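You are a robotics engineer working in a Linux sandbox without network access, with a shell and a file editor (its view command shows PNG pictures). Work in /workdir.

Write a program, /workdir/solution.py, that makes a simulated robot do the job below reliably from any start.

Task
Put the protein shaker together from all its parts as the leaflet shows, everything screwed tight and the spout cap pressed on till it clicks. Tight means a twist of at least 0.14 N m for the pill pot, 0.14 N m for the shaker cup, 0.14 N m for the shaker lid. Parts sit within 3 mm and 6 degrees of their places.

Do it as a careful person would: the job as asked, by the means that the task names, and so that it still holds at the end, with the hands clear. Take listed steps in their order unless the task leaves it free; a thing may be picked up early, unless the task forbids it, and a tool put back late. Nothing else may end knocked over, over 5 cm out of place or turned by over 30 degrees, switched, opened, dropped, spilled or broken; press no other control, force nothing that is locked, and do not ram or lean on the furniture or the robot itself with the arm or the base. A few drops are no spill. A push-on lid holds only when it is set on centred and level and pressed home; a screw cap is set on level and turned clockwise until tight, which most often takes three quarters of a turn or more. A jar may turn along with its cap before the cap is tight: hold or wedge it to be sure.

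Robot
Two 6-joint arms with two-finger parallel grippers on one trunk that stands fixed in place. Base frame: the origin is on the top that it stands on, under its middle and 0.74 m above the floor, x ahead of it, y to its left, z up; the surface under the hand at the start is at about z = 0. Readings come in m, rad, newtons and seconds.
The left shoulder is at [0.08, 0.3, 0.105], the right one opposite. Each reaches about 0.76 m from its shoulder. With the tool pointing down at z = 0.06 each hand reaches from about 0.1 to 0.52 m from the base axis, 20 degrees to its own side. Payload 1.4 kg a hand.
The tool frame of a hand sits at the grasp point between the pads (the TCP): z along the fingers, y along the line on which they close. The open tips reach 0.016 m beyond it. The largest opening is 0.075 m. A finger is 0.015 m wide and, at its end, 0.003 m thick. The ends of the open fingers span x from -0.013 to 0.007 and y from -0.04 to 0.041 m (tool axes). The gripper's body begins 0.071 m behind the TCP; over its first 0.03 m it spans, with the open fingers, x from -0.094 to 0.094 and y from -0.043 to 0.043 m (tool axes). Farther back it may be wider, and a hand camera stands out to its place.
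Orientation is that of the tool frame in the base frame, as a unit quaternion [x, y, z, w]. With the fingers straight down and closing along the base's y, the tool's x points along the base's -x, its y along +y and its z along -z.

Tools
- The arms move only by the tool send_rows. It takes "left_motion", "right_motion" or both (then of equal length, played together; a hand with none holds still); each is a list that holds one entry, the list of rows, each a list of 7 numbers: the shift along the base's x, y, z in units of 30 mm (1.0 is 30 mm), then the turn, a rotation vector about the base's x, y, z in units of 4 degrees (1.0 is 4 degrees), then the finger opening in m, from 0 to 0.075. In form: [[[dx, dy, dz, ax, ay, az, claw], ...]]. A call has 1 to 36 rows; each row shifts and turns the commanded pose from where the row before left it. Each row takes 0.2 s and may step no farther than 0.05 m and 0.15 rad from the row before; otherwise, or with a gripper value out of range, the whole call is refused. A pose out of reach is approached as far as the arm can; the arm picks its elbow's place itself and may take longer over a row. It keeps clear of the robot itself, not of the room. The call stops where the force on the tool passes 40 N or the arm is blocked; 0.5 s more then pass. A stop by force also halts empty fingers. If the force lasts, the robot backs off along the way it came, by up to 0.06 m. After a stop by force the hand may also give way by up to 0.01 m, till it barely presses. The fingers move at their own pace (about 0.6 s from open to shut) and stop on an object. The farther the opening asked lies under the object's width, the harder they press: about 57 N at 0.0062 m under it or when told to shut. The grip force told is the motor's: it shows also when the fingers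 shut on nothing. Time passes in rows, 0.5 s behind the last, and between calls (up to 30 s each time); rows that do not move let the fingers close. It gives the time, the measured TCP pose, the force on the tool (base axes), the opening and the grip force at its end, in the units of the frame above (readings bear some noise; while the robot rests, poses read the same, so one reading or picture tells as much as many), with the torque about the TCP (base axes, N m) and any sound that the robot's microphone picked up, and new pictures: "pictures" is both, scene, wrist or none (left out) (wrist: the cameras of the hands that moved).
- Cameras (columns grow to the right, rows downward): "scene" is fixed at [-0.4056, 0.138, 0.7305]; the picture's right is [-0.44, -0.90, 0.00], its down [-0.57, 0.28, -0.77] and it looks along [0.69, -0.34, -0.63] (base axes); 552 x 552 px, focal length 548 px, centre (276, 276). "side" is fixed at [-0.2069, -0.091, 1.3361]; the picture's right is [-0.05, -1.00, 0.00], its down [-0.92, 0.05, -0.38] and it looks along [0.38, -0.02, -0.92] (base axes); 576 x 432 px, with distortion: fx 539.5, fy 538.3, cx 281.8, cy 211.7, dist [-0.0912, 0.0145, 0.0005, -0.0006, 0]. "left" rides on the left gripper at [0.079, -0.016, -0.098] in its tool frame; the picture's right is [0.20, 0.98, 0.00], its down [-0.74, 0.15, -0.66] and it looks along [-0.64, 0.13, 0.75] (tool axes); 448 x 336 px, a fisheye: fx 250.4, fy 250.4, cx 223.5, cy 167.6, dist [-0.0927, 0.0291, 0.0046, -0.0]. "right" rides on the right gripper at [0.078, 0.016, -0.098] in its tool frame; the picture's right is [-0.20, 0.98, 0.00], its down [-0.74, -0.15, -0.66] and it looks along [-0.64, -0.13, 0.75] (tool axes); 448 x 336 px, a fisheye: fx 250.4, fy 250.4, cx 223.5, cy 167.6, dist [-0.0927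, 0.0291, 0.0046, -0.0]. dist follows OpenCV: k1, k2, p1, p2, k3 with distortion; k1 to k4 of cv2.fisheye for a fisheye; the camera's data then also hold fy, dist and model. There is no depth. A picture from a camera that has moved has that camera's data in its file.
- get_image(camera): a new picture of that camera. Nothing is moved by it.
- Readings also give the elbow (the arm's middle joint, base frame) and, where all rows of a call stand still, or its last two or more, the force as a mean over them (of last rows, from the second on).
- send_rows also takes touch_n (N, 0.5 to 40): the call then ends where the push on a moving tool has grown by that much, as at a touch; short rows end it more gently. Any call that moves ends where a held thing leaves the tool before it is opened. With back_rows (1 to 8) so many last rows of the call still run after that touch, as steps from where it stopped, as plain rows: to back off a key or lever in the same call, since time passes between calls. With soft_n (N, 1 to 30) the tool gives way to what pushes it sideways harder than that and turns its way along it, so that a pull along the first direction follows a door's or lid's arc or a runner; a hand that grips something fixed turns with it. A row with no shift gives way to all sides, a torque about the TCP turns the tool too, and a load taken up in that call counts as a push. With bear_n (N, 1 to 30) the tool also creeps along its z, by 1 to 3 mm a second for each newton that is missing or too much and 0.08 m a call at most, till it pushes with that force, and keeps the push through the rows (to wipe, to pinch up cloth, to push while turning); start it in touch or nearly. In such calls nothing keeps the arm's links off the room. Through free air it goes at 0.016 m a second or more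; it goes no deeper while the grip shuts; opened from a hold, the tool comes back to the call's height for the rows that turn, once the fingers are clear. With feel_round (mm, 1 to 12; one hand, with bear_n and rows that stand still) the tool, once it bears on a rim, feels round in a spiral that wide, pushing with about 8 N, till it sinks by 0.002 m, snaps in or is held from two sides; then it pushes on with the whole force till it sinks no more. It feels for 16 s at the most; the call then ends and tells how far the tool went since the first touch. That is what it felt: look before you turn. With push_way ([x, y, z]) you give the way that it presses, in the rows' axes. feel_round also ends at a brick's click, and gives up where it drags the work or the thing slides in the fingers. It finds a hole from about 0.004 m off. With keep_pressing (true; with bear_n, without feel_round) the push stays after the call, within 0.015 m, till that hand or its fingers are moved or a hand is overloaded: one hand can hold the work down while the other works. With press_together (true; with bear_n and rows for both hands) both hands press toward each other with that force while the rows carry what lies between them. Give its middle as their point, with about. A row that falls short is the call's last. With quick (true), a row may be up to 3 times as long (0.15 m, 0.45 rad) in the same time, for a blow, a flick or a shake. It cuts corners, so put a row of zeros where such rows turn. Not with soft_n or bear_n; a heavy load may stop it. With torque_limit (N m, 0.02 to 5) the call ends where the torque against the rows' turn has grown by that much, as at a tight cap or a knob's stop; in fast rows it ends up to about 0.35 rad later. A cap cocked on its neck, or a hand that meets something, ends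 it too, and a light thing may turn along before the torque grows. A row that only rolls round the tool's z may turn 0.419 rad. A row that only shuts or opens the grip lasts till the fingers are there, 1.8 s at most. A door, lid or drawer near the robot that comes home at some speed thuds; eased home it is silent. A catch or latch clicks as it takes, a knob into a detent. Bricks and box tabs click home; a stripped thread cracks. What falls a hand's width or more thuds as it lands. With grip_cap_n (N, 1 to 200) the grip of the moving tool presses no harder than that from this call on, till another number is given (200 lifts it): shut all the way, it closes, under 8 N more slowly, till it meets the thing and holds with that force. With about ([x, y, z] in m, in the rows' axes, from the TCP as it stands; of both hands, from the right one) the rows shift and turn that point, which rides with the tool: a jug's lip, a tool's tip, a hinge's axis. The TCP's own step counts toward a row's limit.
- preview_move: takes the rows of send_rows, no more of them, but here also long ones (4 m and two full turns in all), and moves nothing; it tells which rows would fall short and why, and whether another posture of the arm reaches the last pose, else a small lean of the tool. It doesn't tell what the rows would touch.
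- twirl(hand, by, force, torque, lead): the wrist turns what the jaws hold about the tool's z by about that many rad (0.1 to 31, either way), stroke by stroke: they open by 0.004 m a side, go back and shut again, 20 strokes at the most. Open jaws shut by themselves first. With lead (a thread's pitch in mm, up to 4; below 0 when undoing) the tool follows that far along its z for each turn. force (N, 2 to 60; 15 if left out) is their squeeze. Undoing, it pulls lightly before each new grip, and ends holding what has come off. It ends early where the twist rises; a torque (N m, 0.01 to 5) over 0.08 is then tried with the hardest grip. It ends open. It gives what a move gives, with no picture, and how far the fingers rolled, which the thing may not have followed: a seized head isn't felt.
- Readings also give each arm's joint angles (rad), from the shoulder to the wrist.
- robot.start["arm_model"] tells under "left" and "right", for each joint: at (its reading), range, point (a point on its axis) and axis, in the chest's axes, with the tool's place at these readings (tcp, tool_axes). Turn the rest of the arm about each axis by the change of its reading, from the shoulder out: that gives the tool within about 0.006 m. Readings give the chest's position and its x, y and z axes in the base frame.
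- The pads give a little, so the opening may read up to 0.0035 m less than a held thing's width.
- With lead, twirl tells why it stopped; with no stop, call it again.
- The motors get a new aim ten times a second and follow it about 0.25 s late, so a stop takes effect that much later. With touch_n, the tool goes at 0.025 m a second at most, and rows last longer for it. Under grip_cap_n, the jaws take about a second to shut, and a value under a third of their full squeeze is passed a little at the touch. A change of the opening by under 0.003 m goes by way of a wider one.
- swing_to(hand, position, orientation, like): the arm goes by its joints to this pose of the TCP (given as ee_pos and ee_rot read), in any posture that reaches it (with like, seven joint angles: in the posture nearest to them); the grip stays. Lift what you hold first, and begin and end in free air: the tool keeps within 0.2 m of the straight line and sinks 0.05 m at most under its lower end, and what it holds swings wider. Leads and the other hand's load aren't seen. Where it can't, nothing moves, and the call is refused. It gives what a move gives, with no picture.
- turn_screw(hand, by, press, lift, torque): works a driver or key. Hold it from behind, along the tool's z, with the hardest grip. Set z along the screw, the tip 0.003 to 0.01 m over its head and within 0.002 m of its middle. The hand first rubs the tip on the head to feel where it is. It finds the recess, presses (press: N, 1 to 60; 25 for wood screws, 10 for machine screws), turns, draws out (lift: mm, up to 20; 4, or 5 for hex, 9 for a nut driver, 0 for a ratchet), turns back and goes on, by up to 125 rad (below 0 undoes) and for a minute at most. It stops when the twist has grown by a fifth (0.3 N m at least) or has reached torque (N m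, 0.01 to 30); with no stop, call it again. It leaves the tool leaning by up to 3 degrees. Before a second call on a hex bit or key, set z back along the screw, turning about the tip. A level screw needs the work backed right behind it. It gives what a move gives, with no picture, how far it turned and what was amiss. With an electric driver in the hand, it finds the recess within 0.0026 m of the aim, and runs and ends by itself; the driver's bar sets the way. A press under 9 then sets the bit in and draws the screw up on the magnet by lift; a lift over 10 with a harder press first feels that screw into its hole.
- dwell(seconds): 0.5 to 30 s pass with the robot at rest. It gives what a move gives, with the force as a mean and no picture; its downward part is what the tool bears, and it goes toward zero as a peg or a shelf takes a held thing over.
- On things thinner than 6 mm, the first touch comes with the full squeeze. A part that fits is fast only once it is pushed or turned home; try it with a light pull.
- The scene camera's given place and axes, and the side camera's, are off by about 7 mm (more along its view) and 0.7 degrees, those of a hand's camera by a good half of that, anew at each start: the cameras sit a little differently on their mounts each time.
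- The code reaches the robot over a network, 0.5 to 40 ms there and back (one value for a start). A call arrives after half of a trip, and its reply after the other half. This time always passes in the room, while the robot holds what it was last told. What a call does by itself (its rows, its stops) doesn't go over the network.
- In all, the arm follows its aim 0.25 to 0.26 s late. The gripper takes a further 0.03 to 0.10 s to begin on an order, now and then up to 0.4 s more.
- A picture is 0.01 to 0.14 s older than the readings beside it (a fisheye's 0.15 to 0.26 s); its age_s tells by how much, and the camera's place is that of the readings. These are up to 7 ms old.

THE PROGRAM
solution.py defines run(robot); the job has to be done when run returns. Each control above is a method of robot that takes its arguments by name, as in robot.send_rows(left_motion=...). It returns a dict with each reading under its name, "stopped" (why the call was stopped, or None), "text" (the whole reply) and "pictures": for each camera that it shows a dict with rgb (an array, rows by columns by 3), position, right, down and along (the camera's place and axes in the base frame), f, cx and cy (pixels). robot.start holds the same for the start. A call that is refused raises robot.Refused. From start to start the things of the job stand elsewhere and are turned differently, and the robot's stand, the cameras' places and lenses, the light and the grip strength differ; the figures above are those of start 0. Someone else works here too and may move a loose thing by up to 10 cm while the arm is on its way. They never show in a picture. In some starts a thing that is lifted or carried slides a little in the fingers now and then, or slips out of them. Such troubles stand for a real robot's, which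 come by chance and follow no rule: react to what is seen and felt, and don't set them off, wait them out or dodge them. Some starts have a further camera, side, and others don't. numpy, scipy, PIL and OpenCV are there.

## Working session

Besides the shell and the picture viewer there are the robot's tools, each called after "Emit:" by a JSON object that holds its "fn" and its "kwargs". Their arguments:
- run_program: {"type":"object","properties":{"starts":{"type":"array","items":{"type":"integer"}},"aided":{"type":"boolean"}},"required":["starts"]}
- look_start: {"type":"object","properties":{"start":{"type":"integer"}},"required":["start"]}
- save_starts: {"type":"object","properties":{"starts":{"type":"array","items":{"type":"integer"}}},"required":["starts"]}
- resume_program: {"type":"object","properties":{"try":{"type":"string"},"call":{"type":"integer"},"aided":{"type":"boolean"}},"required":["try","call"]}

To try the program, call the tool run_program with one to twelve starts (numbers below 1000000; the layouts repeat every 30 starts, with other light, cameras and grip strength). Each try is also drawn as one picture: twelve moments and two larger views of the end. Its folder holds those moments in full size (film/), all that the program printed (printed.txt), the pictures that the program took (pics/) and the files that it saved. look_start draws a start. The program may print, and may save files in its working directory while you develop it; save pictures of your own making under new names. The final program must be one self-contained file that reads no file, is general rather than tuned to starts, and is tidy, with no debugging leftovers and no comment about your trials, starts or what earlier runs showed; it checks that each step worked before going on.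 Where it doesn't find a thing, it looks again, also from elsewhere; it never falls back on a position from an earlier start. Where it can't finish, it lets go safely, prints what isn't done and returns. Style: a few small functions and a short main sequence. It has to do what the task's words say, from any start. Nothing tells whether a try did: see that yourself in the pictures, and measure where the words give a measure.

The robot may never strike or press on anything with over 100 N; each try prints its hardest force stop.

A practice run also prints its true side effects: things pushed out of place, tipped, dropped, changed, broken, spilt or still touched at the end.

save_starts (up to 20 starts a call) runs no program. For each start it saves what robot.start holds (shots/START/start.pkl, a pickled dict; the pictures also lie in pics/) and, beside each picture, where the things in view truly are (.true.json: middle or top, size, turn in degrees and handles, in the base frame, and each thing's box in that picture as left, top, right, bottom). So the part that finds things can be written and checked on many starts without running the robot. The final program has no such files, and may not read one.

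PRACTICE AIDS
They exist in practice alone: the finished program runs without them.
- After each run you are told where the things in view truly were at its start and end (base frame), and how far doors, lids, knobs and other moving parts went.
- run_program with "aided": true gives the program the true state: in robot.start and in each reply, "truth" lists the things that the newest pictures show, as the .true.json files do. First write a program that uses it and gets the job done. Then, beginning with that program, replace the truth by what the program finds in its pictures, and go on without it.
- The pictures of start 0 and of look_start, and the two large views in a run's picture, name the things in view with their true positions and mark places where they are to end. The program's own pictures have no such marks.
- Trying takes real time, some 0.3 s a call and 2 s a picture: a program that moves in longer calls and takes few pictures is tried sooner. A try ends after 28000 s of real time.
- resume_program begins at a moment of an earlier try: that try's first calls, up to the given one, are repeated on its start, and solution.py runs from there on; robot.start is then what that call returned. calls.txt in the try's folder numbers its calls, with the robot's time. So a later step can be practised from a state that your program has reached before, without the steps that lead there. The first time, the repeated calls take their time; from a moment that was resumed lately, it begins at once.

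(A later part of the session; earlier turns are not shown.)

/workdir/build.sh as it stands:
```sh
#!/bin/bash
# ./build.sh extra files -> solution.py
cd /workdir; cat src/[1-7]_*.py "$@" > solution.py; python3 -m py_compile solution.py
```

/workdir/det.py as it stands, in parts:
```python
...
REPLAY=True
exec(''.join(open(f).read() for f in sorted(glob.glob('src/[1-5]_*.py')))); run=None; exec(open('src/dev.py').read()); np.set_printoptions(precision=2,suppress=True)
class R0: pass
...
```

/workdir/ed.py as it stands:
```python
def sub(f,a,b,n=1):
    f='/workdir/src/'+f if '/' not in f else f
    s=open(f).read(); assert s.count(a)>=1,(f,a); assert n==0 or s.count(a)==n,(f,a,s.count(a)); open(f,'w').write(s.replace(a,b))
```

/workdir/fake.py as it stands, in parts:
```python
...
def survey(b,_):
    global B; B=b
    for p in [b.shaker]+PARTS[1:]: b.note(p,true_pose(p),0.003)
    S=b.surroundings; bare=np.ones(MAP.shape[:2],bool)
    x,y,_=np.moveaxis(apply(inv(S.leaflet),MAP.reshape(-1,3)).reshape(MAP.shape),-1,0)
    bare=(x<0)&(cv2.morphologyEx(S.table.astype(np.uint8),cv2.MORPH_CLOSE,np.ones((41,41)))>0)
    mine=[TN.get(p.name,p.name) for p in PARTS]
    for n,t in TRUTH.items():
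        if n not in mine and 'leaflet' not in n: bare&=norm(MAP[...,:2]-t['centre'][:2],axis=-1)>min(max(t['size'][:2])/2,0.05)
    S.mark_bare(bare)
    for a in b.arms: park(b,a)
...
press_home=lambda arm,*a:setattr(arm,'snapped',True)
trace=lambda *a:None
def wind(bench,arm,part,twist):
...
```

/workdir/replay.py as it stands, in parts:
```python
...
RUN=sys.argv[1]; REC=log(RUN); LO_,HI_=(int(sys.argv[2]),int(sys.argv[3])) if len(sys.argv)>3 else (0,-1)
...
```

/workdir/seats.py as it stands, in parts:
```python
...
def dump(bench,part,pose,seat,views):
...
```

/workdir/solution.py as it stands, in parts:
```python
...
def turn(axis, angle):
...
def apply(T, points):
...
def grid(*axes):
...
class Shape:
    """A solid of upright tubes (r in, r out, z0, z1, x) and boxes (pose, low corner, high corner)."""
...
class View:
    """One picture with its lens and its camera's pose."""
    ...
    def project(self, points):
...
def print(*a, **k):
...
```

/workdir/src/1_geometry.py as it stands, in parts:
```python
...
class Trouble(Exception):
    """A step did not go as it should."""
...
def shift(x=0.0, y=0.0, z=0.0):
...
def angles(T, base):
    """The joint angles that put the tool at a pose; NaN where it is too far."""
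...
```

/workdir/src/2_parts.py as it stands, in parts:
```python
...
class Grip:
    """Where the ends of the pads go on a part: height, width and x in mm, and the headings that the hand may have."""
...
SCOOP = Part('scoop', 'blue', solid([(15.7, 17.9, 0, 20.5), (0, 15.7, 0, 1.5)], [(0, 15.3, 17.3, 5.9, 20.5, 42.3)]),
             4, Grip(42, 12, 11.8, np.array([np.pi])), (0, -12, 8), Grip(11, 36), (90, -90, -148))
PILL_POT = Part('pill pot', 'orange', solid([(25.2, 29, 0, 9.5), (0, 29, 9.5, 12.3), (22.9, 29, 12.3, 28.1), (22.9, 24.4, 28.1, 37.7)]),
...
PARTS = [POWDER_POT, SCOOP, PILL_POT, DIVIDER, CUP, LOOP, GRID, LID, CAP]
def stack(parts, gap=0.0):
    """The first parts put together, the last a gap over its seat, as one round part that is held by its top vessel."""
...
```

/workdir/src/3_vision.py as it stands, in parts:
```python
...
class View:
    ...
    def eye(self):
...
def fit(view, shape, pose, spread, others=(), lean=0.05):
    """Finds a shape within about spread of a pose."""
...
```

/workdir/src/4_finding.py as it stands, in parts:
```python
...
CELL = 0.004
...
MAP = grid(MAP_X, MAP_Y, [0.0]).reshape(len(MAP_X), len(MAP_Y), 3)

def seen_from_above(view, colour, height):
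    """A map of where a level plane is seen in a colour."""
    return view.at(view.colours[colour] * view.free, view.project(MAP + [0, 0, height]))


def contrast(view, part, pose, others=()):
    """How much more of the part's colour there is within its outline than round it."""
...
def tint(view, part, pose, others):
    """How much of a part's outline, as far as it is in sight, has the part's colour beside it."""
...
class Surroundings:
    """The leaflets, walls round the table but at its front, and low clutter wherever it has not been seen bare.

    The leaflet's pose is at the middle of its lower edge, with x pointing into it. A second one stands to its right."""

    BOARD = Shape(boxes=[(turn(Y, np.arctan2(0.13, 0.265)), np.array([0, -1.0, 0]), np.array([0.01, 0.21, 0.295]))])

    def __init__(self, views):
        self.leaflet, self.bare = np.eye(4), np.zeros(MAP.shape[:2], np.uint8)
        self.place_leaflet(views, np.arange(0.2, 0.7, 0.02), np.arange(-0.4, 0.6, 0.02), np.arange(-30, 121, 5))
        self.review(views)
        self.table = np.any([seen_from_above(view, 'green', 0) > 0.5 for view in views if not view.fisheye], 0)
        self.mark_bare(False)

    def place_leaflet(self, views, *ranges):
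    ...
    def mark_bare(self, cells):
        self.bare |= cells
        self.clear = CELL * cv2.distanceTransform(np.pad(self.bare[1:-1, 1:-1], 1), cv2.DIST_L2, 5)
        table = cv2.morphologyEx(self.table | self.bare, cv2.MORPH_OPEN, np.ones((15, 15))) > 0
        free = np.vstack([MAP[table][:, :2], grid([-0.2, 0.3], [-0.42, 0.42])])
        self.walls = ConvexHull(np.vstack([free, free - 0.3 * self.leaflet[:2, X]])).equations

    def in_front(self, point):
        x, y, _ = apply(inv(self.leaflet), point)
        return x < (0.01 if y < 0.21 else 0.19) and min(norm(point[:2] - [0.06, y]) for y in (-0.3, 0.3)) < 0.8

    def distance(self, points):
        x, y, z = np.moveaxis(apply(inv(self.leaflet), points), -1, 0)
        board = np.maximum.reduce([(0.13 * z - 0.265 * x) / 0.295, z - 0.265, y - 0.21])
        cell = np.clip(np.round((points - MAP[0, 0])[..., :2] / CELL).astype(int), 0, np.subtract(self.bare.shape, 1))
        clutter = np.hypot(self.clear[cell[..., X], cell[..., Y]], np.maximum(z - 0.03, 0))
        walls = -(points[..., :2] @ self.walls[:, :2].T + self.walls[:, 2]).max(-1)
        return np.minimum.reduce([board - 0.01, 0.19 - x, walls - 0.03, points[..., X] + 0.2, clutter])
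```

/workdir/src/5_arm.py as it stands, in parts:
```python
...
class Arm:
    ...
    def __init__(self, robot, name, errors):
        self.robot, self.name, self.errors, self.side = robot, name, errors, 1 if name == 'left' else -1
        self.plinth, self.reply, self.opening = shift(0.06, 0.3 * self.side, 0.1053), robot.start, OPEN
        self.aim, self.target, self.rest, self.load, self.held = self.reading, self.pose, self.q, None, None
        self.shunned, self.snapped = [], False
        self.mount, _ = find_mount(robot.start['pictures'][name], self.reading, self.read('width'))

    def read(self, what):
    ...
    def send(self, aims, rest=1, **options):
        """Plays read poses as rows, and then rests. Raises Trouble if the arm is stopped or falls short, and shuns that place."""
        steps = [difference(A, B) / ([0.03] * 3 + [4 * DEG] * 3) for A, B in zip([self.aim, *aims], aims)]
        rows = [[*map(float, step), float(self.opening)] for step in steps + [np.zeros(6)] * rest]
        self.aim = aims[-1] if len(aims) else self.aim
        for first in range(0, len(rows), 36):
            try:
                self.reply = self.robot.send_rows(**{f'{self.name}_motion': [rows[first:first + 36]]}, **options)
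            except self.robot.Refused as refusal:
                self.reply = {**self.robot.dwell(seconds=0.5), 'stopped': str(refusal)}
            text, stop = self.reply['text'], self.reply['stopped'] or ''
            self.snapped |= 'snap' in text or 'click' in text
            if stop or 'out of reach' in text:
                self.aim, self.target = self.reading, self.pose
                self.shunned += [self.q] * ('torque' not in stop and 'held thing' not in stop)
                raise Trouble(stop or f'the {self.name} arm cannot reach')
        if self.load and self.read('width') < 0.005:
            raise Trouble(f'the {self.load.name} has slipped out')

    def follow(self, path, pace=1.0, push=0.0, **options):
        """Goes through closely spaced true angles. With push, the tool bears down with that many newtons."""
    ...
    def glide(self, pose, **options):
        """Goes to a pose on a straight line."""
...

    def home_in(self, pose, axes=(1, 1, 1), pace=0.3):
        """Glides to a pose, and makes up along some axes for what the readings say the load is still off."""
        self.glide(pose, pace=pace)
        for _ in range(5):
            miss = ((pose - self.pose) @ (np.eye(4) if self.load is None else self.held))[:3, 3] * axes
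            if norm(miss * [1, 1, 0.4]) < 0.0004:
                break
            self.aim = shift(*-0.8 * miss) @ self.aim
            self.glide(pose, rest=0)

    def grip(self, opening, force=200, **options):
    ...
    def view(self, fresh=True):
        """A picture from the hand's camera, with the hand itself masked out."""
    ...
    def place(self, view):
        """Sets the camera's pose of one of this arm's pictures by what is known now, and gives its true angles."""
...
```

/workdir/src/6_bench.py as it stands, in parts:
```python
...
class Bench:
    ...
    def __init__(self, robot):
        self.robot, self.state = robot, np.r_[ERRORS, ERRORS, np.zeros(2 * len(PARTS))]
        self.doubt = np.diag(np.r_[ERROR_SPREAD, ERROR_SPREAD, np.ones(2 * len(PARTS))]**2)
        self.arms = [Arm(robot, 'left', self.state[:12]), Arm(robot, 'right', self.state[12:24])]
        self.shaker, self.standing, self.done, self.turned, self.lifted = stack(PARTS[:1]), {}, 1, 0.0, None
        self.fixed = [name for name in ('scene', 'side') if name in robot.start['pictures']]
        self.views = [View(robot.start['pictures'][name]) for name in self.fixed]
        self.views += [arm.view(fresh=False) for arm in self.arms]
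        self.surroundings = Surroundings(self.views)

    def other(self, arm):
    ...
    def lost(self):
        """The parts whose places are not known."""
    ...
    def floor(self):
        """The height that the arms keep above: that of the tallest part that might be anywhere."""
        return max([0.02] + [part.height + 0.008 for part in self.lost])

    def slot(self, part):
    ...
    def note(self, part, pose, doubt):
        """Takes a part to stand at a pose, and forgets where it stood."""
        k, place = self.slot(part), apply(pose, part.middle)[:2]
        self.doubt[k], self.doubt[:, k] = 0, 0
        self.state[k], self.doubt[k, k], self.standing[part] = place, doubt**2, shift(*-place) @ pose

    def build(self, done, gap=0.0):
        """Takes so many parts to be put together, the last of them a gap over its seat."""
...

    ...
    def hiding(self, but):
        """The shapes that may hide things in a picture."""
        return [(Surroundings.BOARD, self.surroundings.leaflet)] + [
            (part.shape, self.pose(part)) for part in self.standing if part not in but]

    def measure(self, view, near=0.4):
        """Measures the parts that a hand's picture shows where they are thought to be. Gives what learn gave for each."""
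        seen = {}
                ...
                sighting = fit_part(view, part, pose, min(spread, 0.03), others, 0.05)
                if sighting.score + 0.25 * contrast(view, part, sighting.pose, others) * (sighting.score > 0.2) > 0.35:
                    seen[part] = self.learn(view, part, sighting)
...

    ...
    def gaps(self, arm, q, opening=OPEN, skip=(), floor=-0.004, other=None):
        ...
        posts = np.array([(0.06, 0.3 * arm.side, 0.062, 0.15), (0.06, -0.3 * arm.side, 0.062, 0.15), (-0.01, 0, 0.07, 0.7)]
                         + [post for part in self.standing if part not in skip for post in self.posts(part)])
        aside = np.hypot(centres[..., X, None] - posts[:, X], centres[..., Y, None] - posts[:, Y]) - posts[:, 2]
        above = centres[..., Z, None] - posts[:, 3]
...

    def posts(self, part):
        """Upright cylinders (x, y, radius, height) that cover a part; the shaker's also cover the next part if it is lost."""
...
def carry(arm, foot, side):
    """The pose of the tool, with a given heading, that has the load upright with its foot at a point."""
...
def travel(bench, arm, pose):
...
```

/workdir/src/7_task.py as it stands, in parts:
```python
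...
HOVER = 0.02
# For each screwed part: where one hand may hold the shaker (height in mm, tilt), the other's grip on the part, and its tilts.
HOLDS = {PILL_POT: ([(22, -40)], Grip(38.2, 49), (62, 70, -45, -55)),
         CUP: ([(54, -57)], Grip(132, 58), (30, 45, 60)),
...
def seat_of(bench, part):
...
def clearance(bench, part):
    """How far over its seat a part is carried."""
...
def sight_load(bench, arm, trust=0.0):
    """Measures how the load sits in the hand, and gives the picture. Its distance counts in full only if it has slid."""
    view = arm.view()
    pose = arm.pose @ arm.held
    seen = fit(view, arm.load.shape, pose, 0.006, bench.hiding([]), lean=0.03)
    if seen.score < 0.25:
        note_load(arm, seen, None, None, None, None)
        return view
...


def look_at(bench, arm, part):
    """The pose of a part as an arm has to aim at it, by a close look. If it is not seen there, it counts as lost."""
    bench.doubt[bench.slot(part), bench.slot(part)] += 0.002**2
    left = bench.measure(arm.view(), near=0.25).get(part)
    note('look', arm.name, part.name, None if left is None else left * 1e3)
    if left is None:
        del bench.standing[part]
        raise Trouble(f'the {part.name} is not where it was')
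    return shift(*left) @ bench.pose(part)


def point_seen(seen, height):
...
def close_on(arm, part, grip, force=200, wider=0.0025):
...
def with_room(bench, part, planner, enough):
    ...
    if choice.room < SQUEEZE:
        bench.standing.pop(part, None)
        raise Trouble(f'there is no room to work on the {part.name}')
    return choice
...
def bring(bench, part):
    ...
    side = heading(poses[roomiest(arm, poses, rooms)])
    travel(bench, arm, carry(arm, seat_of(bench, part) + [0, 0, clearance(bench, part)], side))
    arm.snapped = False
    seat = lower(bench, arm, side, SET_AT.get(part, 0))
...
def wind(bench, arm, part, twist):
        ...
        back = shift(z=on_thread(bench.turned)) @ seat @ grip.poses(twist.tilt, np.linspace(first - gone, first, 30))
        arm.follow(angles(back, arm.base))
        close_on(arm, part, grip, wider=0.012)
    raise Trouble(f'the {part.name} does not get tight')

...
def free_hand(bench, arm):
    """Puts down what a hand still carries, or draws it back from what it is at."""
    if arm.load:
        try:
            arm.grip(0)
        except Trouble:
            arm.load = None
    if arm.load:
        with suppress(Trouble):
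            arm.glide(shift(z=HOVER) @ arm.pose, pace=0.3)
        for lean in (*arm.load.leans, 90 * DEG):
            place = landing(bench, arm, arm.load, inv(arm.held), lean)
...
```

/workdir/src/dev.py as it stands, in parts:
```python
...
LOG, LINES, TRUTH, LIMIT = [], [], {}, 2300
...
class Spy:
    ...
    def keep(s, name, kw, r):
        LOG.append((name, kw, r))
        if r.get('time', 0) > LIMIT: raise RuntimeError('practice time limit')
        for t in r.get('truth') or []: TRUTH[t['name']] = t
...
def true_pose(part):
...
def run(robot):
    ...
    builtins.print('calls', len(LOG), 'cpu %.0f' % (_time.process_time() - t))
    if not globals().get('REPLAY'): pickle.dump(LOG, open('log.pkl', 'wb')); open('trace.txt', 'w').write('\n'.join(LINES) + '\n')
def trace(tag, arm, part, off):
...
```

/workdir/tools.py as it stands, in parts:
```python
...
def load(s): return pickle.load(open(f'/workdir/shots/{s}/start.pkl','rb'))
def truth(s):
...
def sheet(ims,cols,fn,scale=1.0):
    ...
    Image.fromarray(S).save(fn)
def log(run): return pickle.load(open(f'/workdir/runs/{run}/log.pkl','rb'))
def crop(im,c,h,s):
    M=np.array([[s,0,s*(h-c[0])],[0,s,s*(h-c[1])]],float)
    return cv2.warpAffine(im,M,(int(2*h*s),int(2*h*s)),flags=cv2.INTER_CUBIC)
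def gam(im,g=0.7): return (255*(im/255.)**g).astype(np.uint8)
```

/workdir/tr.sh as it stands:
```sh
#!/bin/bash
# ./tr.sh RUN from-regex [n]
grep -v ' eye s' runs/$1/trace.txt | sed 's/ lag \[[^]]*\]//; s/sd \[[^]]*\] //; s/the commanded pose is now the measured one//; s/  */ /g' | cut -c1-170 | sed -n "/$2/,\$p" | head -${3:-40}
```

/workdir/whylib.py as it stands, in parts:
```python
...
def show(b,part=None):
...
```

View /workdir/v/b.png

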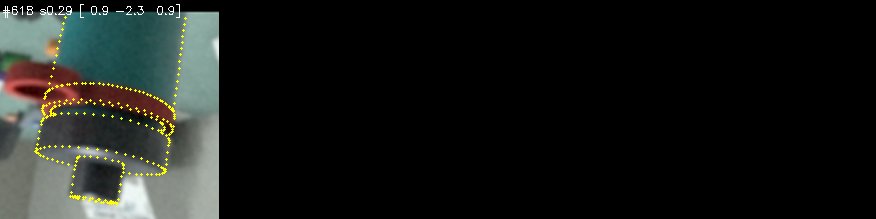

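```bash
cd /workdir && cat > tv.py <<'EOF'
# python3 tv.py RUN a b name.. : truth of things whenever it changes
from tools import *
import sys
L=log(sys.argv[1]); last={}
for k in range(int(sys.argv[2]),min(int(sys.argv[3])+1,len(L))):
    for t in L[k][2].get('truth') or []:
        if any(n in t['name'] for n in sys.argv[4:]):
            v=([round(x*1e3) for x in t['centre']],t['tilt'],t['yaw'])
            if last.get(t['name'])!=v: print(k,t['name'],*v)
            last[t['name']]=v
EOF
python3 tv.py 036_start10 318 365 cup; python3 tv.py 036_start6 0 445 loop;  python3 tv.py 036_start13 0 525 loop; python3 replay.py 036_start10 326 365 runs/036_start10/solution.py | tail -3
```

```text
318 shaker cup [357, -231, 81] 0 29.0
330 shaker cup [355, -232, 107] 0 26.0
332 shaker cup [303, -34, 141] 1 56.0
334 shaker cup [304, -33, 141] 2 56.0
336 shaker cup [303, -33, 141] 1 56.0
338 shaker cup [302, -34, 141] 1 55.0
339 shaker cup [301, -35, 140] 2 55.0
340 shaker cup [301, -34, 140] 2 55.0
343 shaker cup [277, -47, 142] 2 55.0
344 shaker cup [135, -125, 99] 4 85.0
346 shaker cup [162, -85, 86] 20 87.0
347 shaker cup [163, -81, 86] 23 87.0
348 shaker cup [178, -131, 38] 84 176.0
349 shaker cup [183, -139, 29] 90 -172.0
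0 carry loop [289, -166, 4] 0 30.0
441 carry loop [277, -98, 4] 0 35.0
442 carry loop [274, -86, 4] 0 35.0
0 carry loop [262, -270, 4] 0 50.0
523 carry loop [305, -214, 4] 0 50.0
#365 PRINT Trouble: no free way for the left arm.
#365 PRINT Not done: put on the cup, tighten the cup, put on the carry loop, put on the mixing grid, put on the lid, tighten the lid, put on the spout cap.
calls 366 cpu 142
```

View /workdir/v/a.png

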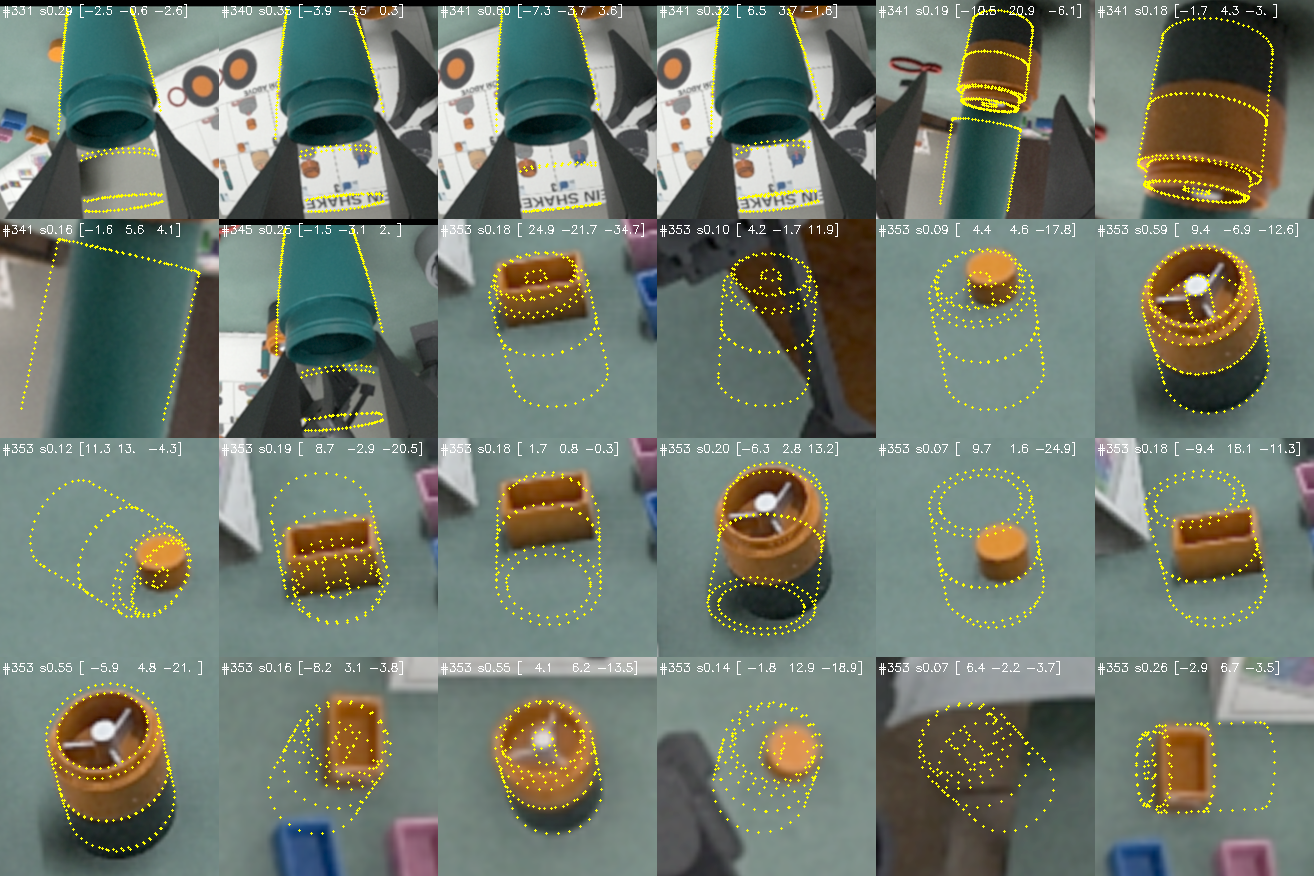

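```bash
cd /workdir && grep -H 'SLID\|NOT SEEN\|left the tool\|slipped' runs/02[6-9]*/trace.txt runs/030*/trace.txt runs/036*/trace.txt | sed 's/runs.//; s/.trace.txt:/ /; s/  */ /g' | cut -c1-140; python3 -c "
from tools import *
L=log('036_start10')
for k in range(326,349): print(k,L[k][2]['right_width'],L[k][2]['right_grasp_force'],L[k][2]['right_force'],end=' | ')
"
```

```text
028_start17 #212 SLID [-0.5 4.3 -3.5] [-2.8 3.8 4.9] lean 1.0 score 0.39
029_start30 #43 TEXT stopped in row 9 (right hand): the held thing left the tool; the commanded pose is now the measured one
029_start30 #43 PRINT powder pot: stopped in row 9 (right hand): the held thing left the tool; the commanded pose is now the measured one
029_start39 #57 LOAD NOT SEEN score 0.24
029_start39 #59 LOAD NOT SEEN score 0.23
029_start47 #276 SLID [-0. 2.9 -0.6] [0.7 0.3 1.4] lean 0.1 score 0.57
030_start1 #42 LOAD NOT SEEN score 0.23
030_start1 #995 SLID [0.4 2.6 0.5] [-2. 0.2 0.6] lean 1.0 score 0.64
030_start8 #473 SLID [1.1 2.3 0.5] [ 2.9 -1.2 -1.2] lean 0.3 score 0.56
036_start10 #132 SLID [ 4. 2.1 -2.8] [-3.7 -1.8 -6.5] lean 2.3 score 0.45
036_start10 #331 SLID [-2.1 -0.4 -3.3] [-1.2 -0.1 0.8] lean 0.4 score 0.29
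036_start10 #345 LOAD NOT SEEN score 0.25
036_start11 #47 SLID [0.2 2.2 1.2] [ 0.1 -0.2 0.4] lean 0.0 score 0.34
036_start11 #660 LOAD NOT SEEN score 0.22
036_start13 #387 SLID [ 0.9 -0.3 2.9] [-2.8 0.3 0.8] lean 1.0 score 0.59
036_start5 #533 LOAD NOT SEEN score 0.24
036_start6 #292 SLID [-2.5 -0.2 -4.1] [ 2.7 0.3 -1.6] lean 1.3 score 0.52
036_start7 #775 SLID [-2.1 0.8 1.7] [2.4 4.8 0.7] lean 0.7 score 0.67
326 0.0749 0.1 [-2.2, -0.1, -1.0] | 327 0.0749 0.0 [-1.2, -0.1, -1.2] | 328 0.0749 0.0 [2.1, 0.5, 1.1] | 329 0.0566 58.4 [0.2, 0.0, 0.8] | 330 0.0485 55.9 [-2.6, 0.2, -3.0] | 331 0.0485 55.6 [-1.6, 0.3, -3.8] | 332 0.0485 55.6 [-2.2, -3.7, -1.6] | 333 0.0485 55.7 [-2.2, -3.0, -0.4] | 334 0.0485 55.9 [0.3, -1.3, 10.1] | 335 0.0485 56.7 [-0.2, -1.9, 13.7] | 336 0.0485 55.5 [0.3, -3.0, 14.7] | 337 0.0485 56.0 [1.3, -1.7, 14.6] | 338 0.0485 56.0 [1.1, -2.6, 17.8] | 339 0.0485 56.7 [0.3, -3.8, 16.6] | 340 0.0485 56.0 [-0.5, -2.5, 15.5] | 341 0.0485 55.9 [-0.9, -3.1, 17.6] | 342 0.0485 56.0 [-1.2, -3.4, 15.4] | 343 0.0485 56.5 [1.9, 0.1, -0.2] | 344 0.0485 55.7 [1.1, 1.1, 0.0] | 345 0.0485 56.3 [0.4, 1.4, 0.5] | 346 0.0486 57.4 [-1.1, 1.0, 15.7] | 347 0.0486 56.6 [0.2, 2.6, 17.6] | 348 0.0627 0.1 [0.0, 0.8, 1.1] | 
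```

```bash
cd /workdir && ./tr.sh 036_start11 '^#4[0-9][0-9]' 14; ./tr.sh 036_start13 'choose_site' 14; grep -h '^#[0-9]* TEXT' runs/036*/trace.txt | sed 's/^#[0-9]* //; s/[0-9.]\+/N/g' | sort | uniq -c | sort -rn | cut -c1-220 | head -20; python3 -c "
from tools import *
L=log('036_start13')
for k in range(58,66): print(k,L[k][2]['right_width'],L[k][2]['left_width'],end=' | ')
"; python3 tv.py 036_start13 0 100 scoop
```

```text
#408 r [ 6.5 -2.8 27.5] F [-2.7 -1.8 -3.2] Tz 0.050 w 0.0569 true [ 5. 0. 27.5] tilt 0 0 yaw -5.0 160.0
#408 watch [-15. 55.] 0.190 worth 3.6 room 0.024 clear 0.117
#417 r [ 1.1 -2.5 15. ] F [2.1 2.2 1. ] Tz 0.010 w 0.0569 true [ 0. -2. 14.5] tilt 1 0 yaw -5.0 160.0
#420 r [ 1.6 -1.4 12. ] F [3.2 2. 1.3] Tz 0.010 w 0.0569 true [ 0. 0. 11.5] tilt 1 0 yaw -5.0 160.0
#428 r [ 1.6 0.1 12.5] F [2.7 3.1 1.3] Tz 0.050 w 0.0569 true [ 0. 1. 12.5] tilt 1 0 yaw -5.0 160.0
#435 r [ 0.8 -0.1 5.9] F [2.5 2.2 2.5] Tz 0.040 w 0.0569 true [1. 1. 5.5] tilt 1 1 yaw -5.0 160.0
#439 r lowered [0. 0. 4.5] F [2.6 2.4 1.3] Tz 0.010 w 0.0569 true [1. 1. 5.5] tilt 1 1 yaw -5.0 160.0
#443 l seated [ 0.7 -0. 5.6] F [-1.3 1.9 0.7] Tz -0.040 w 0.0748 true [0. 0. 5.5] tilt 0 0 yaw -10.0 155.0
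#443 == tighten cup t 671
#443 twist right 17.788 [-75. 60. -15. -95.]
#444 TEXT left hand out of reach, approached as far as the arm can: row 3 (row 3: the arm would meet the other arm; short by 0.013 m and 0.052 rad)
#444 PRINT Trouble: the left arm cannot reach.
#462 twist left 14.692 [60. 60. 90. 0.]
#464 look left shaker [-0.2 -0. 0.1]
#34 == choose_site t 93
#34 relocate shaker right -0.985 0.356
#37 look right shaker [-0.1 0. -0. ]
#54 relocate shaker right 0.371 0.356
#54 relocate shaker left 0.371 0.356
#54 == put_on scoop t 151
#56 look right scoop [0. 0.1 0. ]
#64 PRINT Trouble: the fingers missed the scoop.
#79 watch [105. 35.] 0.190 worth 3.6 room 0.028 clear 0.521
#81 watch [30. 35.] 0.190 worth 3.8 room 0.028 clear 0.487
#83 watch [-15. 35.] 0.230 worth 3.7 room 0.030 clear 0.335
#86 on shaker [0. 0. 0.] [-2.1 5.4 3.9] lean 3
#86 on shaker [0. 0. 0.] [-6.3 -3. 51.4] lean 9
#98 watch [-60. -25.] 0.190 worth 4.1 room 0.035 clear 0.398
     35 TEXT stopped in row N (left hand): the torque grew by the amount asked; the commanded pose is now the measured one
     19 TEXT stopped in row N (right hand): the torque grew by the amount asked; the commanded pose is now the measured one
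      6 TEXT heard: snap
      1 TEXT left hand out of reach, approached as far as the arm can: row N (row N: the arm would meet the other arm; short by N m and N rad)
58 0.0302 0.0751 | 59 0.0302 0.0751 | 60 0.0302 0.0751 | 61 0.0302 0.0751 | 62 0.0302 0.0751 | 63 0.0302 0.0751 | 64 0.0 0.0751 | 65 0.018 0.0751 | 0 powder scoop [213, -154, 22] 0 -93.0
64 powder scoop [215, -161, 22] 0 -97.0
```

```bash
cd /workdir && cat > t.py <<'EOF'
from ed import sub
sub('2_parts.py', "Grip(42, 12, 11.8,", "Grip(42, 12, 12.1,")
# trimming
sub('5_arm.py', '''    def home_in(self, pose, axes=(1, 1, 1), pace=0.3):
        """Glides to a pose, and makes up along some axes for what the readings say the load is still off."""
        self.glide(pose, pace=pace)
        for _ in range(5):
            miss = ((pose - self.pose) @ (np.eye(4) if self.load is None else self.held))[:3, 3] * axes
            if norm(miss * [1, 1, 0.4]) < 0.0004:
                break
            self.aim = shift(*-0.8 * miss) @ self.aim
            self.glide(pose, rest=0)
''', '''    def trim(self, axes):
        """Makes up along some axes for what the readings say the load, or else the tool, is still off its target."""
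        for _ in range(5):
            miss = ((self.target - self.pose) @ (np.eye(4) if self.load is None else self.held))[:3, 3] * axes
            if norm(miss * [1, 1, 0.4]) < 0.0004:
                break
            self.aim = shift(*-0.8 * miss) @ self.aim
            self.glide(self.target, rest=0)

    def home_in(self, pose, axes=(1, 1, 1), pace=0.3):
        self.glide(pose, pace=pace)
        self.trim(axes)
''')
sub('7_task.py', "Grip(38.2, 49)", "Grip(37.3, 49)")
sub('7_task.py', "        arm.follow(angles(back, arm.base))\n", "        arm.follow(angles(back, arm.base))\n        arm.trim((0, 0, 0.8))\n")
# a load that slips, wholly or to a narrower place
sub('5_arm.py', "self.shunned, self.snapped = [], False", "self.shunned, self.snapped, self.span = [], False, 0.0")
sub('5_arm.py', """        if self.load and self.read('width') < 0.005:
            raise Trouble(f'the {self.load.name} has slipped out')
""", """        if self.load and self.read('width') < self.span - 0.003:
            self.span = self.read('width')
            raise Trouble(f'the {self.load.name} has slipped')
""")
sub('7_task.py', """    del bench.standing[part]
    bench.lifted = part
    close_on(arm, part, grip)
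    arm.load, arm.held = part, inv(arm.pose) @ pose
""", """    bench.lose(part)
    close_on(arm, part, grip)
    bench.lifted, arm.load, arm.held, arm.span = part, part, inv(arm.pose) @ pose, arm.read('width')
""")
sub('7_task.py', """    view = arm.view()
    pose = arm.pose @ arm.held
    seen = fit(view, arm.load.shape, pose, 0.006, bench.hiding([]), lean=0.03)
    if seen.score < 0.25:
""", """    view, part = arm.view(), arm.load
    pose = arm.pose @ arm.held
    seen = fit(view, part.shape, pose, 0.006, bench.hiding([]), lean=0.03)
    if seen.score < 0.4:
        sunk = [fit(view, part.shape, shift(z=-drop) @ pose, 0.008, bench.hiding([]), lean=0.08)
                for drop in np.arange(0.004, part.height - part.grip.z + 0.012, 0.008)]
        seen = max([seen] + sunk, key=lambda other: other.score - 0.08 * (other is not seen))
    if seen.score < 0.22:
""")
sub('7_task.py', """    if arm.load:
        try:
            arm.grip(0)
        except Trouble:
            arm.load = None
    if arm.load:
        with suppress(Trouble):
            arm.glide(shift(z=HOVER) @ arm.pose, pace=0.3)
""", """    if arm.load:
        with suppress(Trouble):
            arm.grip(0)
        arm.load = arm.load if arm.read('width') > 0.005 else None
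    if arm.load:
        with suppress(Trouble):
            arm.glide(shift(z=HOVER) @ arm.pose, pace=0.3)
        sight_load(bench, arm)
""")
sub('7_task.py', """    travel(bench, arm, carry(arm, seat_of(bench, part) + [0, 0, clearance(bench, part)], side))
""", """    over = carry(arm, seat_of(bench, part) + [0, 0, clearance(bench, part)], side)
    with suppress(NoWay):
        travel(bench, arm, shift(z=part.height - part.grip.z) @ over)
        sight_load(bench, arm)
    travel(bench, arm, carry(arm, seat_of(bench, part) + [0, 0, clearance(bench, part)], side))
""")
# lost parts
sub('6_bench.py', "self.shaker, self.standing, self.done, self.turned, self.lifted = stack(PARTS[:1]), {}, 1, 0.0, None",
 "self.shaker, self.done, self.turned = stack(PARTS[:1]), 1, 0.0\n        self.standing, self.traces, self.lifted = {}, {}, None")
sub('6_bench.py', '''        """The height that the arms keep above: that of the tallest part that might be anywhere."""
        return max([0.02] + [part.height + 0.008 for part in self.lost])
''', '''        """The height that the arms keep above: that of the tallest part that might stand or lie anywhere."""
        return max([0.012] + [min(part.height, 0.06 if part in self.traces else 1) for part in self.lost]) + 0.008
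''')
sub('6_bench.py', '''    def build(self''', '''    def lose(self, part):
        """Forgets where a part stands. While it is lost, the arms still keep clear of that place."""
        if part in self.standing:
            self.traces[part] = self.posts(part)
            del self.standing[part]

    def build(self''')
sub('6_bench.py', '''                         + [post for part in self.standing if part not in skip for post in self.posts(part)])''',
'''                         + [post for part in self.standing if part not in skip for post in self.posts(part)]
                         + [post for part in self.lost if part not in skip for post in self.traces.get(part, ())])''')
sub('6_bench.py', "        self.doubt[k], self.doubt[:, k] = 0, 0\n", "        self.doubt[k], self.doubt[:, k], self.traces[part] = 0, 0, ()\n")
sub('7_task.py', """    left = bench.measure(arm.view(), near=0.25).get(part)
    note('look', arm.name, part.name, None if left is None else left * 1e3)
    if left is None:
        del bench.standing[part]
""", """    left = bench.measure(arm.view(), near=0.25).get(part, np.zeros(3) if bench.other(arm).opening == 0 else None)
    note_look(arm, part, left)
    if left is None:
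        bench.lose(part)
""")
sub('7_task.py', "If it is not seen there, it counts as lost.", "Unless it is seen or held, it is lost.")
sub('7_task.py', "        del bench.standing[part]\n        raise Trouble(f'the {part.name} is not where it seemed", "        bench.lose(part)\n        raise Trouble(f'the {part.name} is not where it seemed")
sub('7_task.py', "    del bench.standing[part]\n    raise Trouble(f'the {part.name} cannot be stood", "    bench.lose(part)\n    raise Trouble(f'the {part.name} cannot be stood")
sub('7_task.py', "        bench.standing.pop(part, None)\n", "        bench.lose(part)\n")
sub('6_bench.py', """                if sighting.score + 0.25 * contrast(view, part, sighting.pose, others) * (sighting.score > 0.2) > 0.35:""",
"""                colour = max(contrast(view, part, sighting.pose, others), tint(view, part, sighting.pose, others))
                note_score(part, sighting.score, colour)
                if sighting.score > max(0.35 - 0.25 * colour, 0.2):""")
# dev layer
sub('dev.py', "        LOG.append((name, kw, r))\n", "        LOG.append((name, kw, {'time': r.get('time', 0)}))\n        if not globals().get('REPLAY'):\n            with open('log.pkl', 'ab') as f: pickle.dump((name, kw, r), f)\n")
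sub('dev.py', "pickle.dump(LOG, open('log.pkl', 'wb')); ", "")
open('src/dev.py', 'a').write('''SCORES = {}
def note_score(part, score, colour): SCORES[part] = (score, colour)
def note_look(arm, part, left): note('look', arm.name, part.name, None if left is None else left * 1e3, 'score %.2f colour %.2f' % SCORES.get(part, (-1, -1)))
''')
sub('/workdir/tools.py', "def log(run): return pickle.load(open(f'/workdir/runs/{run}/log.pkl','rb'))", '''def log(run):
    f=open(f'/workdir/runs/{run}/log.pkl','rb'); L=[]
    try:
        while True: L.append(pickle.load(f))
    except EOFError: return L[0] if isinstance(L[0],list) else L''')
EOF
python3 t.py; grep -n 'del bench.standing\|standing.pop' src/[67]_*.py; cat dbg.py | head -30; cat why.py | head -30
```

```text
src/6_bench.py:59:        self.standing[self.shaker] = self.standing.pop(before)
src/6_bench.py:60:        self.standing.pop(PARTS[done - 1], None)
src/7_task.py:382:            del bench.standing[other]

# python3 why.py RUN UPTO : replays the run's own program to a call, shows the map (v/RUN.png) and why the next part can't be fetched
import sys; RUN,UPTO=sys.argv[1],int(sys.argv[2])
exec(open('state.py').read()); print=builtins.print
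exec(open('whylib.py').read().replace("'v/b.png'","f'v/{RUN}.png'"))
show(B)
```

```bash
cd /workdir && ./build.sh src/dev.py && cat whylib.py && cat > dbg.py <<'EOF'
if os.environ.get('WHY'):
    def recover(b):
        global print; print=builtins.print
        for p in b.lost: b.note(p,true_pose(p),0.003)
        exec(open('whylib.py').read(),globals()); show(b); raise RuntimeError('gave up')
EOF
sed -i 's/^trace=lambda \*a:None/trace=lambda *a:None\nnote_look=lambda *a:None/' fake.py; WHY=1 python3 fake.py 28 | cut -c1-250 | tail -30
```

```text
def blame(b,arm,q,opening,skip,**kw):
    g=b.gaps(arm,q[None],opening,skip,**kw)[0]; k=g.argmin()
    if g[k]==-1: return 'unreachable'
    c,r=arm.balls(q,opening,skip)
    return f'ball {k} at {c[k]*1e3} r{r[k]*1e3:.0f} gap {g[k]*1e3:.0f} surr {(b.surroundings.distance(c[k])-r[k])*1e3:.0f} slack {np.minimum(q-LOWEST,HIGHEST-q).min():.2f}'
def show(b,part=None):
    S=b.surroundings; im=np.zeros(MAP.shape,np.uint8); im[S.table>0]=(0,60,0); im[S.bare>0]=(0,140,0)
    im[S.distance(MAP+[0,0,0.25])<0]+=np.uint8([100,0,0])
    im=cv2.resize(im[::-1,::-1],None,fx=2,fy=2,interpolation=0)
    px=lambda p:(int((MAP_Y[-1]-p[1])/CELL*2),int((MAP_X[-1]-p[0])/CELL*2))
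    for p in b.standing:
        for x,y,r,_ in b.posts(p): cv2.circle(im,px((x,y)),int(r/CELL*2),(255,255,255),1)
        cv2.putText(im,p.name[:6],px(b.pose(p)[:2,3]),0,0.35,(255,255,0))
    for n,t in TRUTH.items(): cv2.circle(im,px(t['centre']),2,(255,0,255),-1)
    for a in b.arms:
        for c,r in zip(*a.balls(a.q,a.opening)): cv2.circle(im,px(c),int(r/CELL*2),(90,90,255),1)
    Image.fromarray(im).save('v/b.png')
    part=part or PARTS[b.done]
    print({p.name:(b.pose(p)[:2,3]*1e3).round() for p in b.standing})
    if part in b.standing:
      for arm in b.arms:
        for tilt in part.tilts:
            c=best_pick(b,arm,part,part.grip,tilt); T=b.pose(part)@part.grip.poses(tilt,c.side)
            print(arm.name,round(tilt/DEG),'seat %.3f'%seat_rooms(b,arm,part,part.grip.poses(tilt,0))[1].max(),'pick %.3f'%c.room,blame(b,arm,arm.solve(T),part.grip.gape,[part],other=b.other(arm).rest))
start 28: shake r0 23; MOVE to [ 400. -175.]; scoop r0 24; MOVE to [ 120. -420.]; scoop r-12 14; pill  r0 11; <r 11 t62 s40> divid r15 19; cup r30 18; <r 18 t60 s60> carry r38 9; mixin r38 19; lid r40 13; <l 26 t60 s90> ! Trouble: there is no room to
left 34 seat -1.000 pick -1.000 unreachable
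left 40 seat -1.000 pick -1.000 unreachable
left 47 seat -1.000 pick -1.000 unreachable
right 34 seat 0.010 pick -1.000 unreachable
right 40 seat 0.037 pick -0.048 ball 33 at [ 675.1 -222.2   16.2] r7 gap -48 surr -48 slack 0.48
right 47 seat 0.066 pick -0.042 ball 33 at [ 668.7 -225.2   16.1] r7 gap -42 surr -42 slack 0.68
# 188 Traceback (most recent call last):
  File "<string>", line 1839, in run
  File "<string>", line 1798, in run
  File "<string>", line 1860, in carry_out
  File "<string>", line 1788, in carry_out
  File "<string>", line 5, in recover
RuntimeError: gave up

calls 188 cpu 34
```

View /workdir/v/b.png

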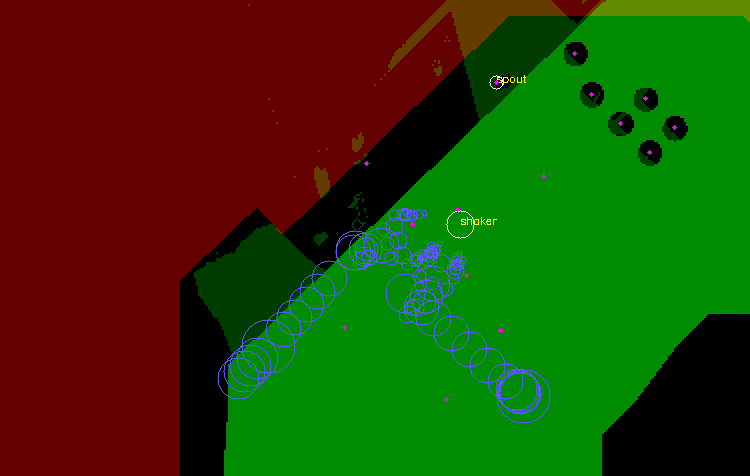

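```bash
cd /workdir && python3 -c "
from tools import *
P=load(28)['pictures']; sheet([P['scene']['rgb'],P['side']['rgb']] if 'side' in P else [P['scene']['rgb']],2,'v/a.png')
T=truth(28)
for n in T:
    if 'leaflet' in n or 'spout' in n: print(n,T[n]['centre'],T[n]['yaw'],T[n]['size'])
import numpy as np
for k in range(30):
    T=truth(k); l=T.get('leaflet'); 
    if not l: print(k,'no leaflet'); continue
    a=np.radians(l['yaw']); n=np.array([-np.sin(a),np.cos(a)]); t=np.array([np.cos(a),np.sin(a)])
    v=[(round(float((np.array(T[p]['centre'][:2])-l['centre'][:2])@n*1e3+65)),round(float((np.array(T[p]['centre'][:2])-l['centre'][:2])@t*1e3)),p) for p in T if 'pod' not in p and 'leaflet' not in p]
    print(k,max(v),end='; ')
"
```

```text
spout cap [0.683, -0.247, 0.01] 15.0 [0.03, 0.03, 0.02]
leaflet [0.522, 0.013, 0.133] -45.0 [0.42, 0.193, 0.265]
0 (-95, 281, 'shaker cup'); 1 (-92, -137, 'pill pot'); 2 (-63, 375, 'shaker cup'); 3 (-107, -219, 'pill divider'); 4 (-109, 161, 'carry loop'); 5 (-125, -156, 'pill pot'); 6 no leaflet
7 (-85, 319, 'carry loop'); 8 (-114, -170, 'pill divider'); 9 (-97, 198, 'powder scoop'); 10 (-114, 11, 'pill divider'); 11 (-123, -236, 'mixing grid'); 12 (-149, -134, 'mixing grid'); 13 (-109, -57, 'shaker lid'); 14 (-88, 236, 'shaker cup'); 15 (-97, 185, 'powder pot'); 16 (-162, 2, 'spout cap'); 17 no leaflet
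18 (-105, -12, 'mixing grid'); 19 (-93, -210, 'powder pot'); 20 (-113, 226, 'spout cap'); 21 no leaflet
22 (-98, 85, 'spout cap'); 23 no leaflet
24 (-107, 255, 'shaker cup'); 25 (-114, -490, 'shaker lid'); 26 (-57, 311, 'shaker cup'); 27 (-45, -250, 'pill divider'); 28 (-5, 298, 'spout cap'); 29 (-112, -75, 'mixing grid'); 
```

View /workdir/v/a.png

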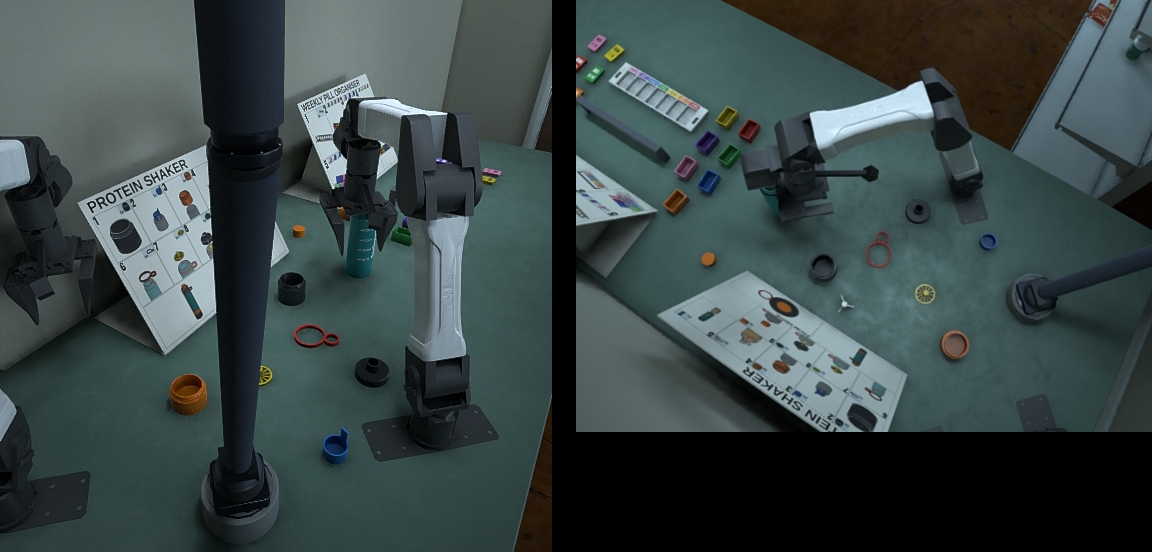

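```bash
cd /workdir && grep -n 'BOARD' src/[1-7]*.py *.py | cut -c1-160; cat > t.py <<'EOF'
from ed import sub
sub('4_finding.py', '''    The leaflet's pose is at the middle of its lower edge, with x pointing into it. A second one stands to its right."""

    BOARD = Shape(boxes=[(turn(Y, np.arctan2(0.13, 0.265)), np.array([0, -1.0, 0]), np.array([0.01, 0.21, 0.295]))])
''', '''    The leaflet's pose is at the middle of its lower edge, with x pointing into it. A second one is taken to stand
    in line with it, from where the table to its right is no longer seen."""
''')
sub('4_finding.py', '''        self.walls = ConvexHull(np.vstack([free, free - 0.3 * self.leaflet[:2, X]])).equations

    def in_front(self, point):
        x, y, _ = apply(inv(self.leaflet), point)
        return x < (0.01 if y < 0.21 else 0.19) and min(norm(point[:2] - [0.06, y]) for y in (-0.3, 0.3)) < 0.8

    def distance(self, points):
        x, y, z = np.moveaxis(apply(inv(self.leaflet), points), -1, 0)
        board = np.maximum.reduce([(0.13 * z - 0.265 * x) / 0.295, z - 0.265, y - 0.21])
        cell = np.clip(np.round((points - MAP[0, 0])[..., :2] / CELL).astype(int), 0, np.subtract(self.bare.shape, 1))
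        clutter = np.hypot(self.clear[cell[..., X], cell[..., Y]], np.maximum(z - 0.03, 0))
''', '''        self.walls = ConvexHull(np.vstack([free, free - 0.3 * self.leaflet[:2, X]])).equations
        line = grid([0.02], np.arange(-0.27, -0.6, -0.01), [0.0])
        shown = on_map(cv2.morphologyEx(self.table | self.bare, cv2.MORPH_CLOSE, np.ones((13, 13))), apply(self.leaflet, line))
        self.second = line[np.argmin(np.r_[shown[:-1], 0]), Y] + 0.02
        self.boards = Shape(boxes=[(turn(Y, np.arctan2(0.13, 0.265)), np.array([0, low, 0]), np.array([0.01, high, 0.295]))
                                   for low, high in ((-0.21, 0.21), (-1, self.second))])

    def beside(self, y):
        """How far a place along the leaflets' line is from both."""
        return np.minimum(np.abs(y) - 0.21, y - self.second)

    def in_front(self, point):
        x, y, _ = apply(inv(self.leaflet), point)
        return x < (0.19 if self.beside(y) > 0 else 0.01) and min(norm(point[:2] - [0.06, y]) for y in (-0.3, 0.3)) < 0.8

    def distance(self, points):
        x, y, z = np.moveaxis(apply(inv(self.leaflet), points), -1, 0)
        board = np.maximum.reduce([(0.13 * z - 0.265 * x) / 0.295, z - 0.265, self.beside(y)])
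        clutter = np.hypot(on_map(self.clear, points), np.maximum(z - 0.03, 0))
''')
sub('4_finding.py', '''def seen_from_above(''', '''def on_map(values, points):
    cells = np.clip(np.round((points - MAP[0, 0])[..., :2] / CELL).astype(int), 0, np.subtract(values.shape, 1))
    return values[cells[..., X], cells[..., Y]]


def seen_from_above(''')
sub('6_bench.py', "Surroundings.BOARD", "self.surroundings.boards")
sub('/workdir/fake.py', "bare=(x<0)&(", "bare=((x<0)|(S.beside(y)>0))&(")
EOF
python3 t.py; ./build.sh src/dev.py; cat > t.py <<'EOF'
from tools import *
REPLAY=True; exec(open('solution.py').read()); print=builtins.print
ims=[]
for k in range(30):
    P=load(k)['pictures']; out=[]
    for names in (('scene','side'),('scene',)):
        if names[-1] not in P: continue
        views=[View(P[n]) for n in names]+[View(P[n]) for n in ('left','right')]
        S=Surroundings(views); out.append(round(S.second*1e3))
    print(k,out,end='; ')
EOF
python3 t.py
```

```text
src/4_finding.py:123:    BOARD = Shape(boxes=[(turn(Y, np.arctan2(0.13, 0.265)), np.array([0, -1.0, 0]), np.array([0.01, 0.21, 0.295]))])
src/6_bench.py:91:        return [(Surroundings.BOARD, self.surroundings.leaflet)] + [
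solution.py:550:    BOARD = Shape(boxes=[(turn(Y, np.arctan2(0.13, 0.265)), np.array([0, -1.0, 0]), np.array([0.01, 0.21, 0.295]))])
solution.py:845:        return [(Surroundings.BOARD, self.surroundings.leaflet)] + [
0 [-570, -390]; 1 [-570, -480]; 2 [-570, -460]; 3 [-250, -250]; 4 [-570, -450]; 5 [-550, -540]; 6 [-410, -380]; 7 [-570, -570]; 8 [-510, -480]; 9 [-570, -570]; 10 [-570, -460]; 11 [-350, -340]; 12 [-570, -570]; 13 [-570, -340]; 14 [-520, -330]; 15 [-570, -570]; 16 [-570, -270]; 17 [-480, -250]; 18 [-560, -330]; 19 [-530, -440]; 20 [-400, -250]; 21 [-570, -480]; 22 [-570, -350]; 23 [-530, -250]; 24 [-570, -570]; 25 [-450, -460]; 26 [-570, -340]; 27 [-570, -250]; 28 [-570, -430]; 29 [-350, -280]; 
```

```bash
cd /workdir && cat > t.py <<'EOF'
from tools import *
REPLAY=True; exec(open('solution.py').read()); print=builtins.print
ims=[]
for k in (28,0,7,9,24,12):
    P=load(k)['pictures']
    views=[View(P[n]) for n in ('scene','side','left','right')]
    S=Surroundings(views); v=views[1]; im=P['side']['rgb'].copy()
    for x,c in ((0,(255,0,0)),(0.05,(255,255,0))):
        for u in v.project(apply(S.leaflet,grid([x],np.arange(-0.8,0.22,0.05),[0.0]))): cv2.circle(im,(int(u[0]),int(u[1])),2,c,-1)
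    ims.append(im)
sheet(ims,3,'v/a.png',0.75)
EOF
python3 t.py
```

```text
(no output)
```

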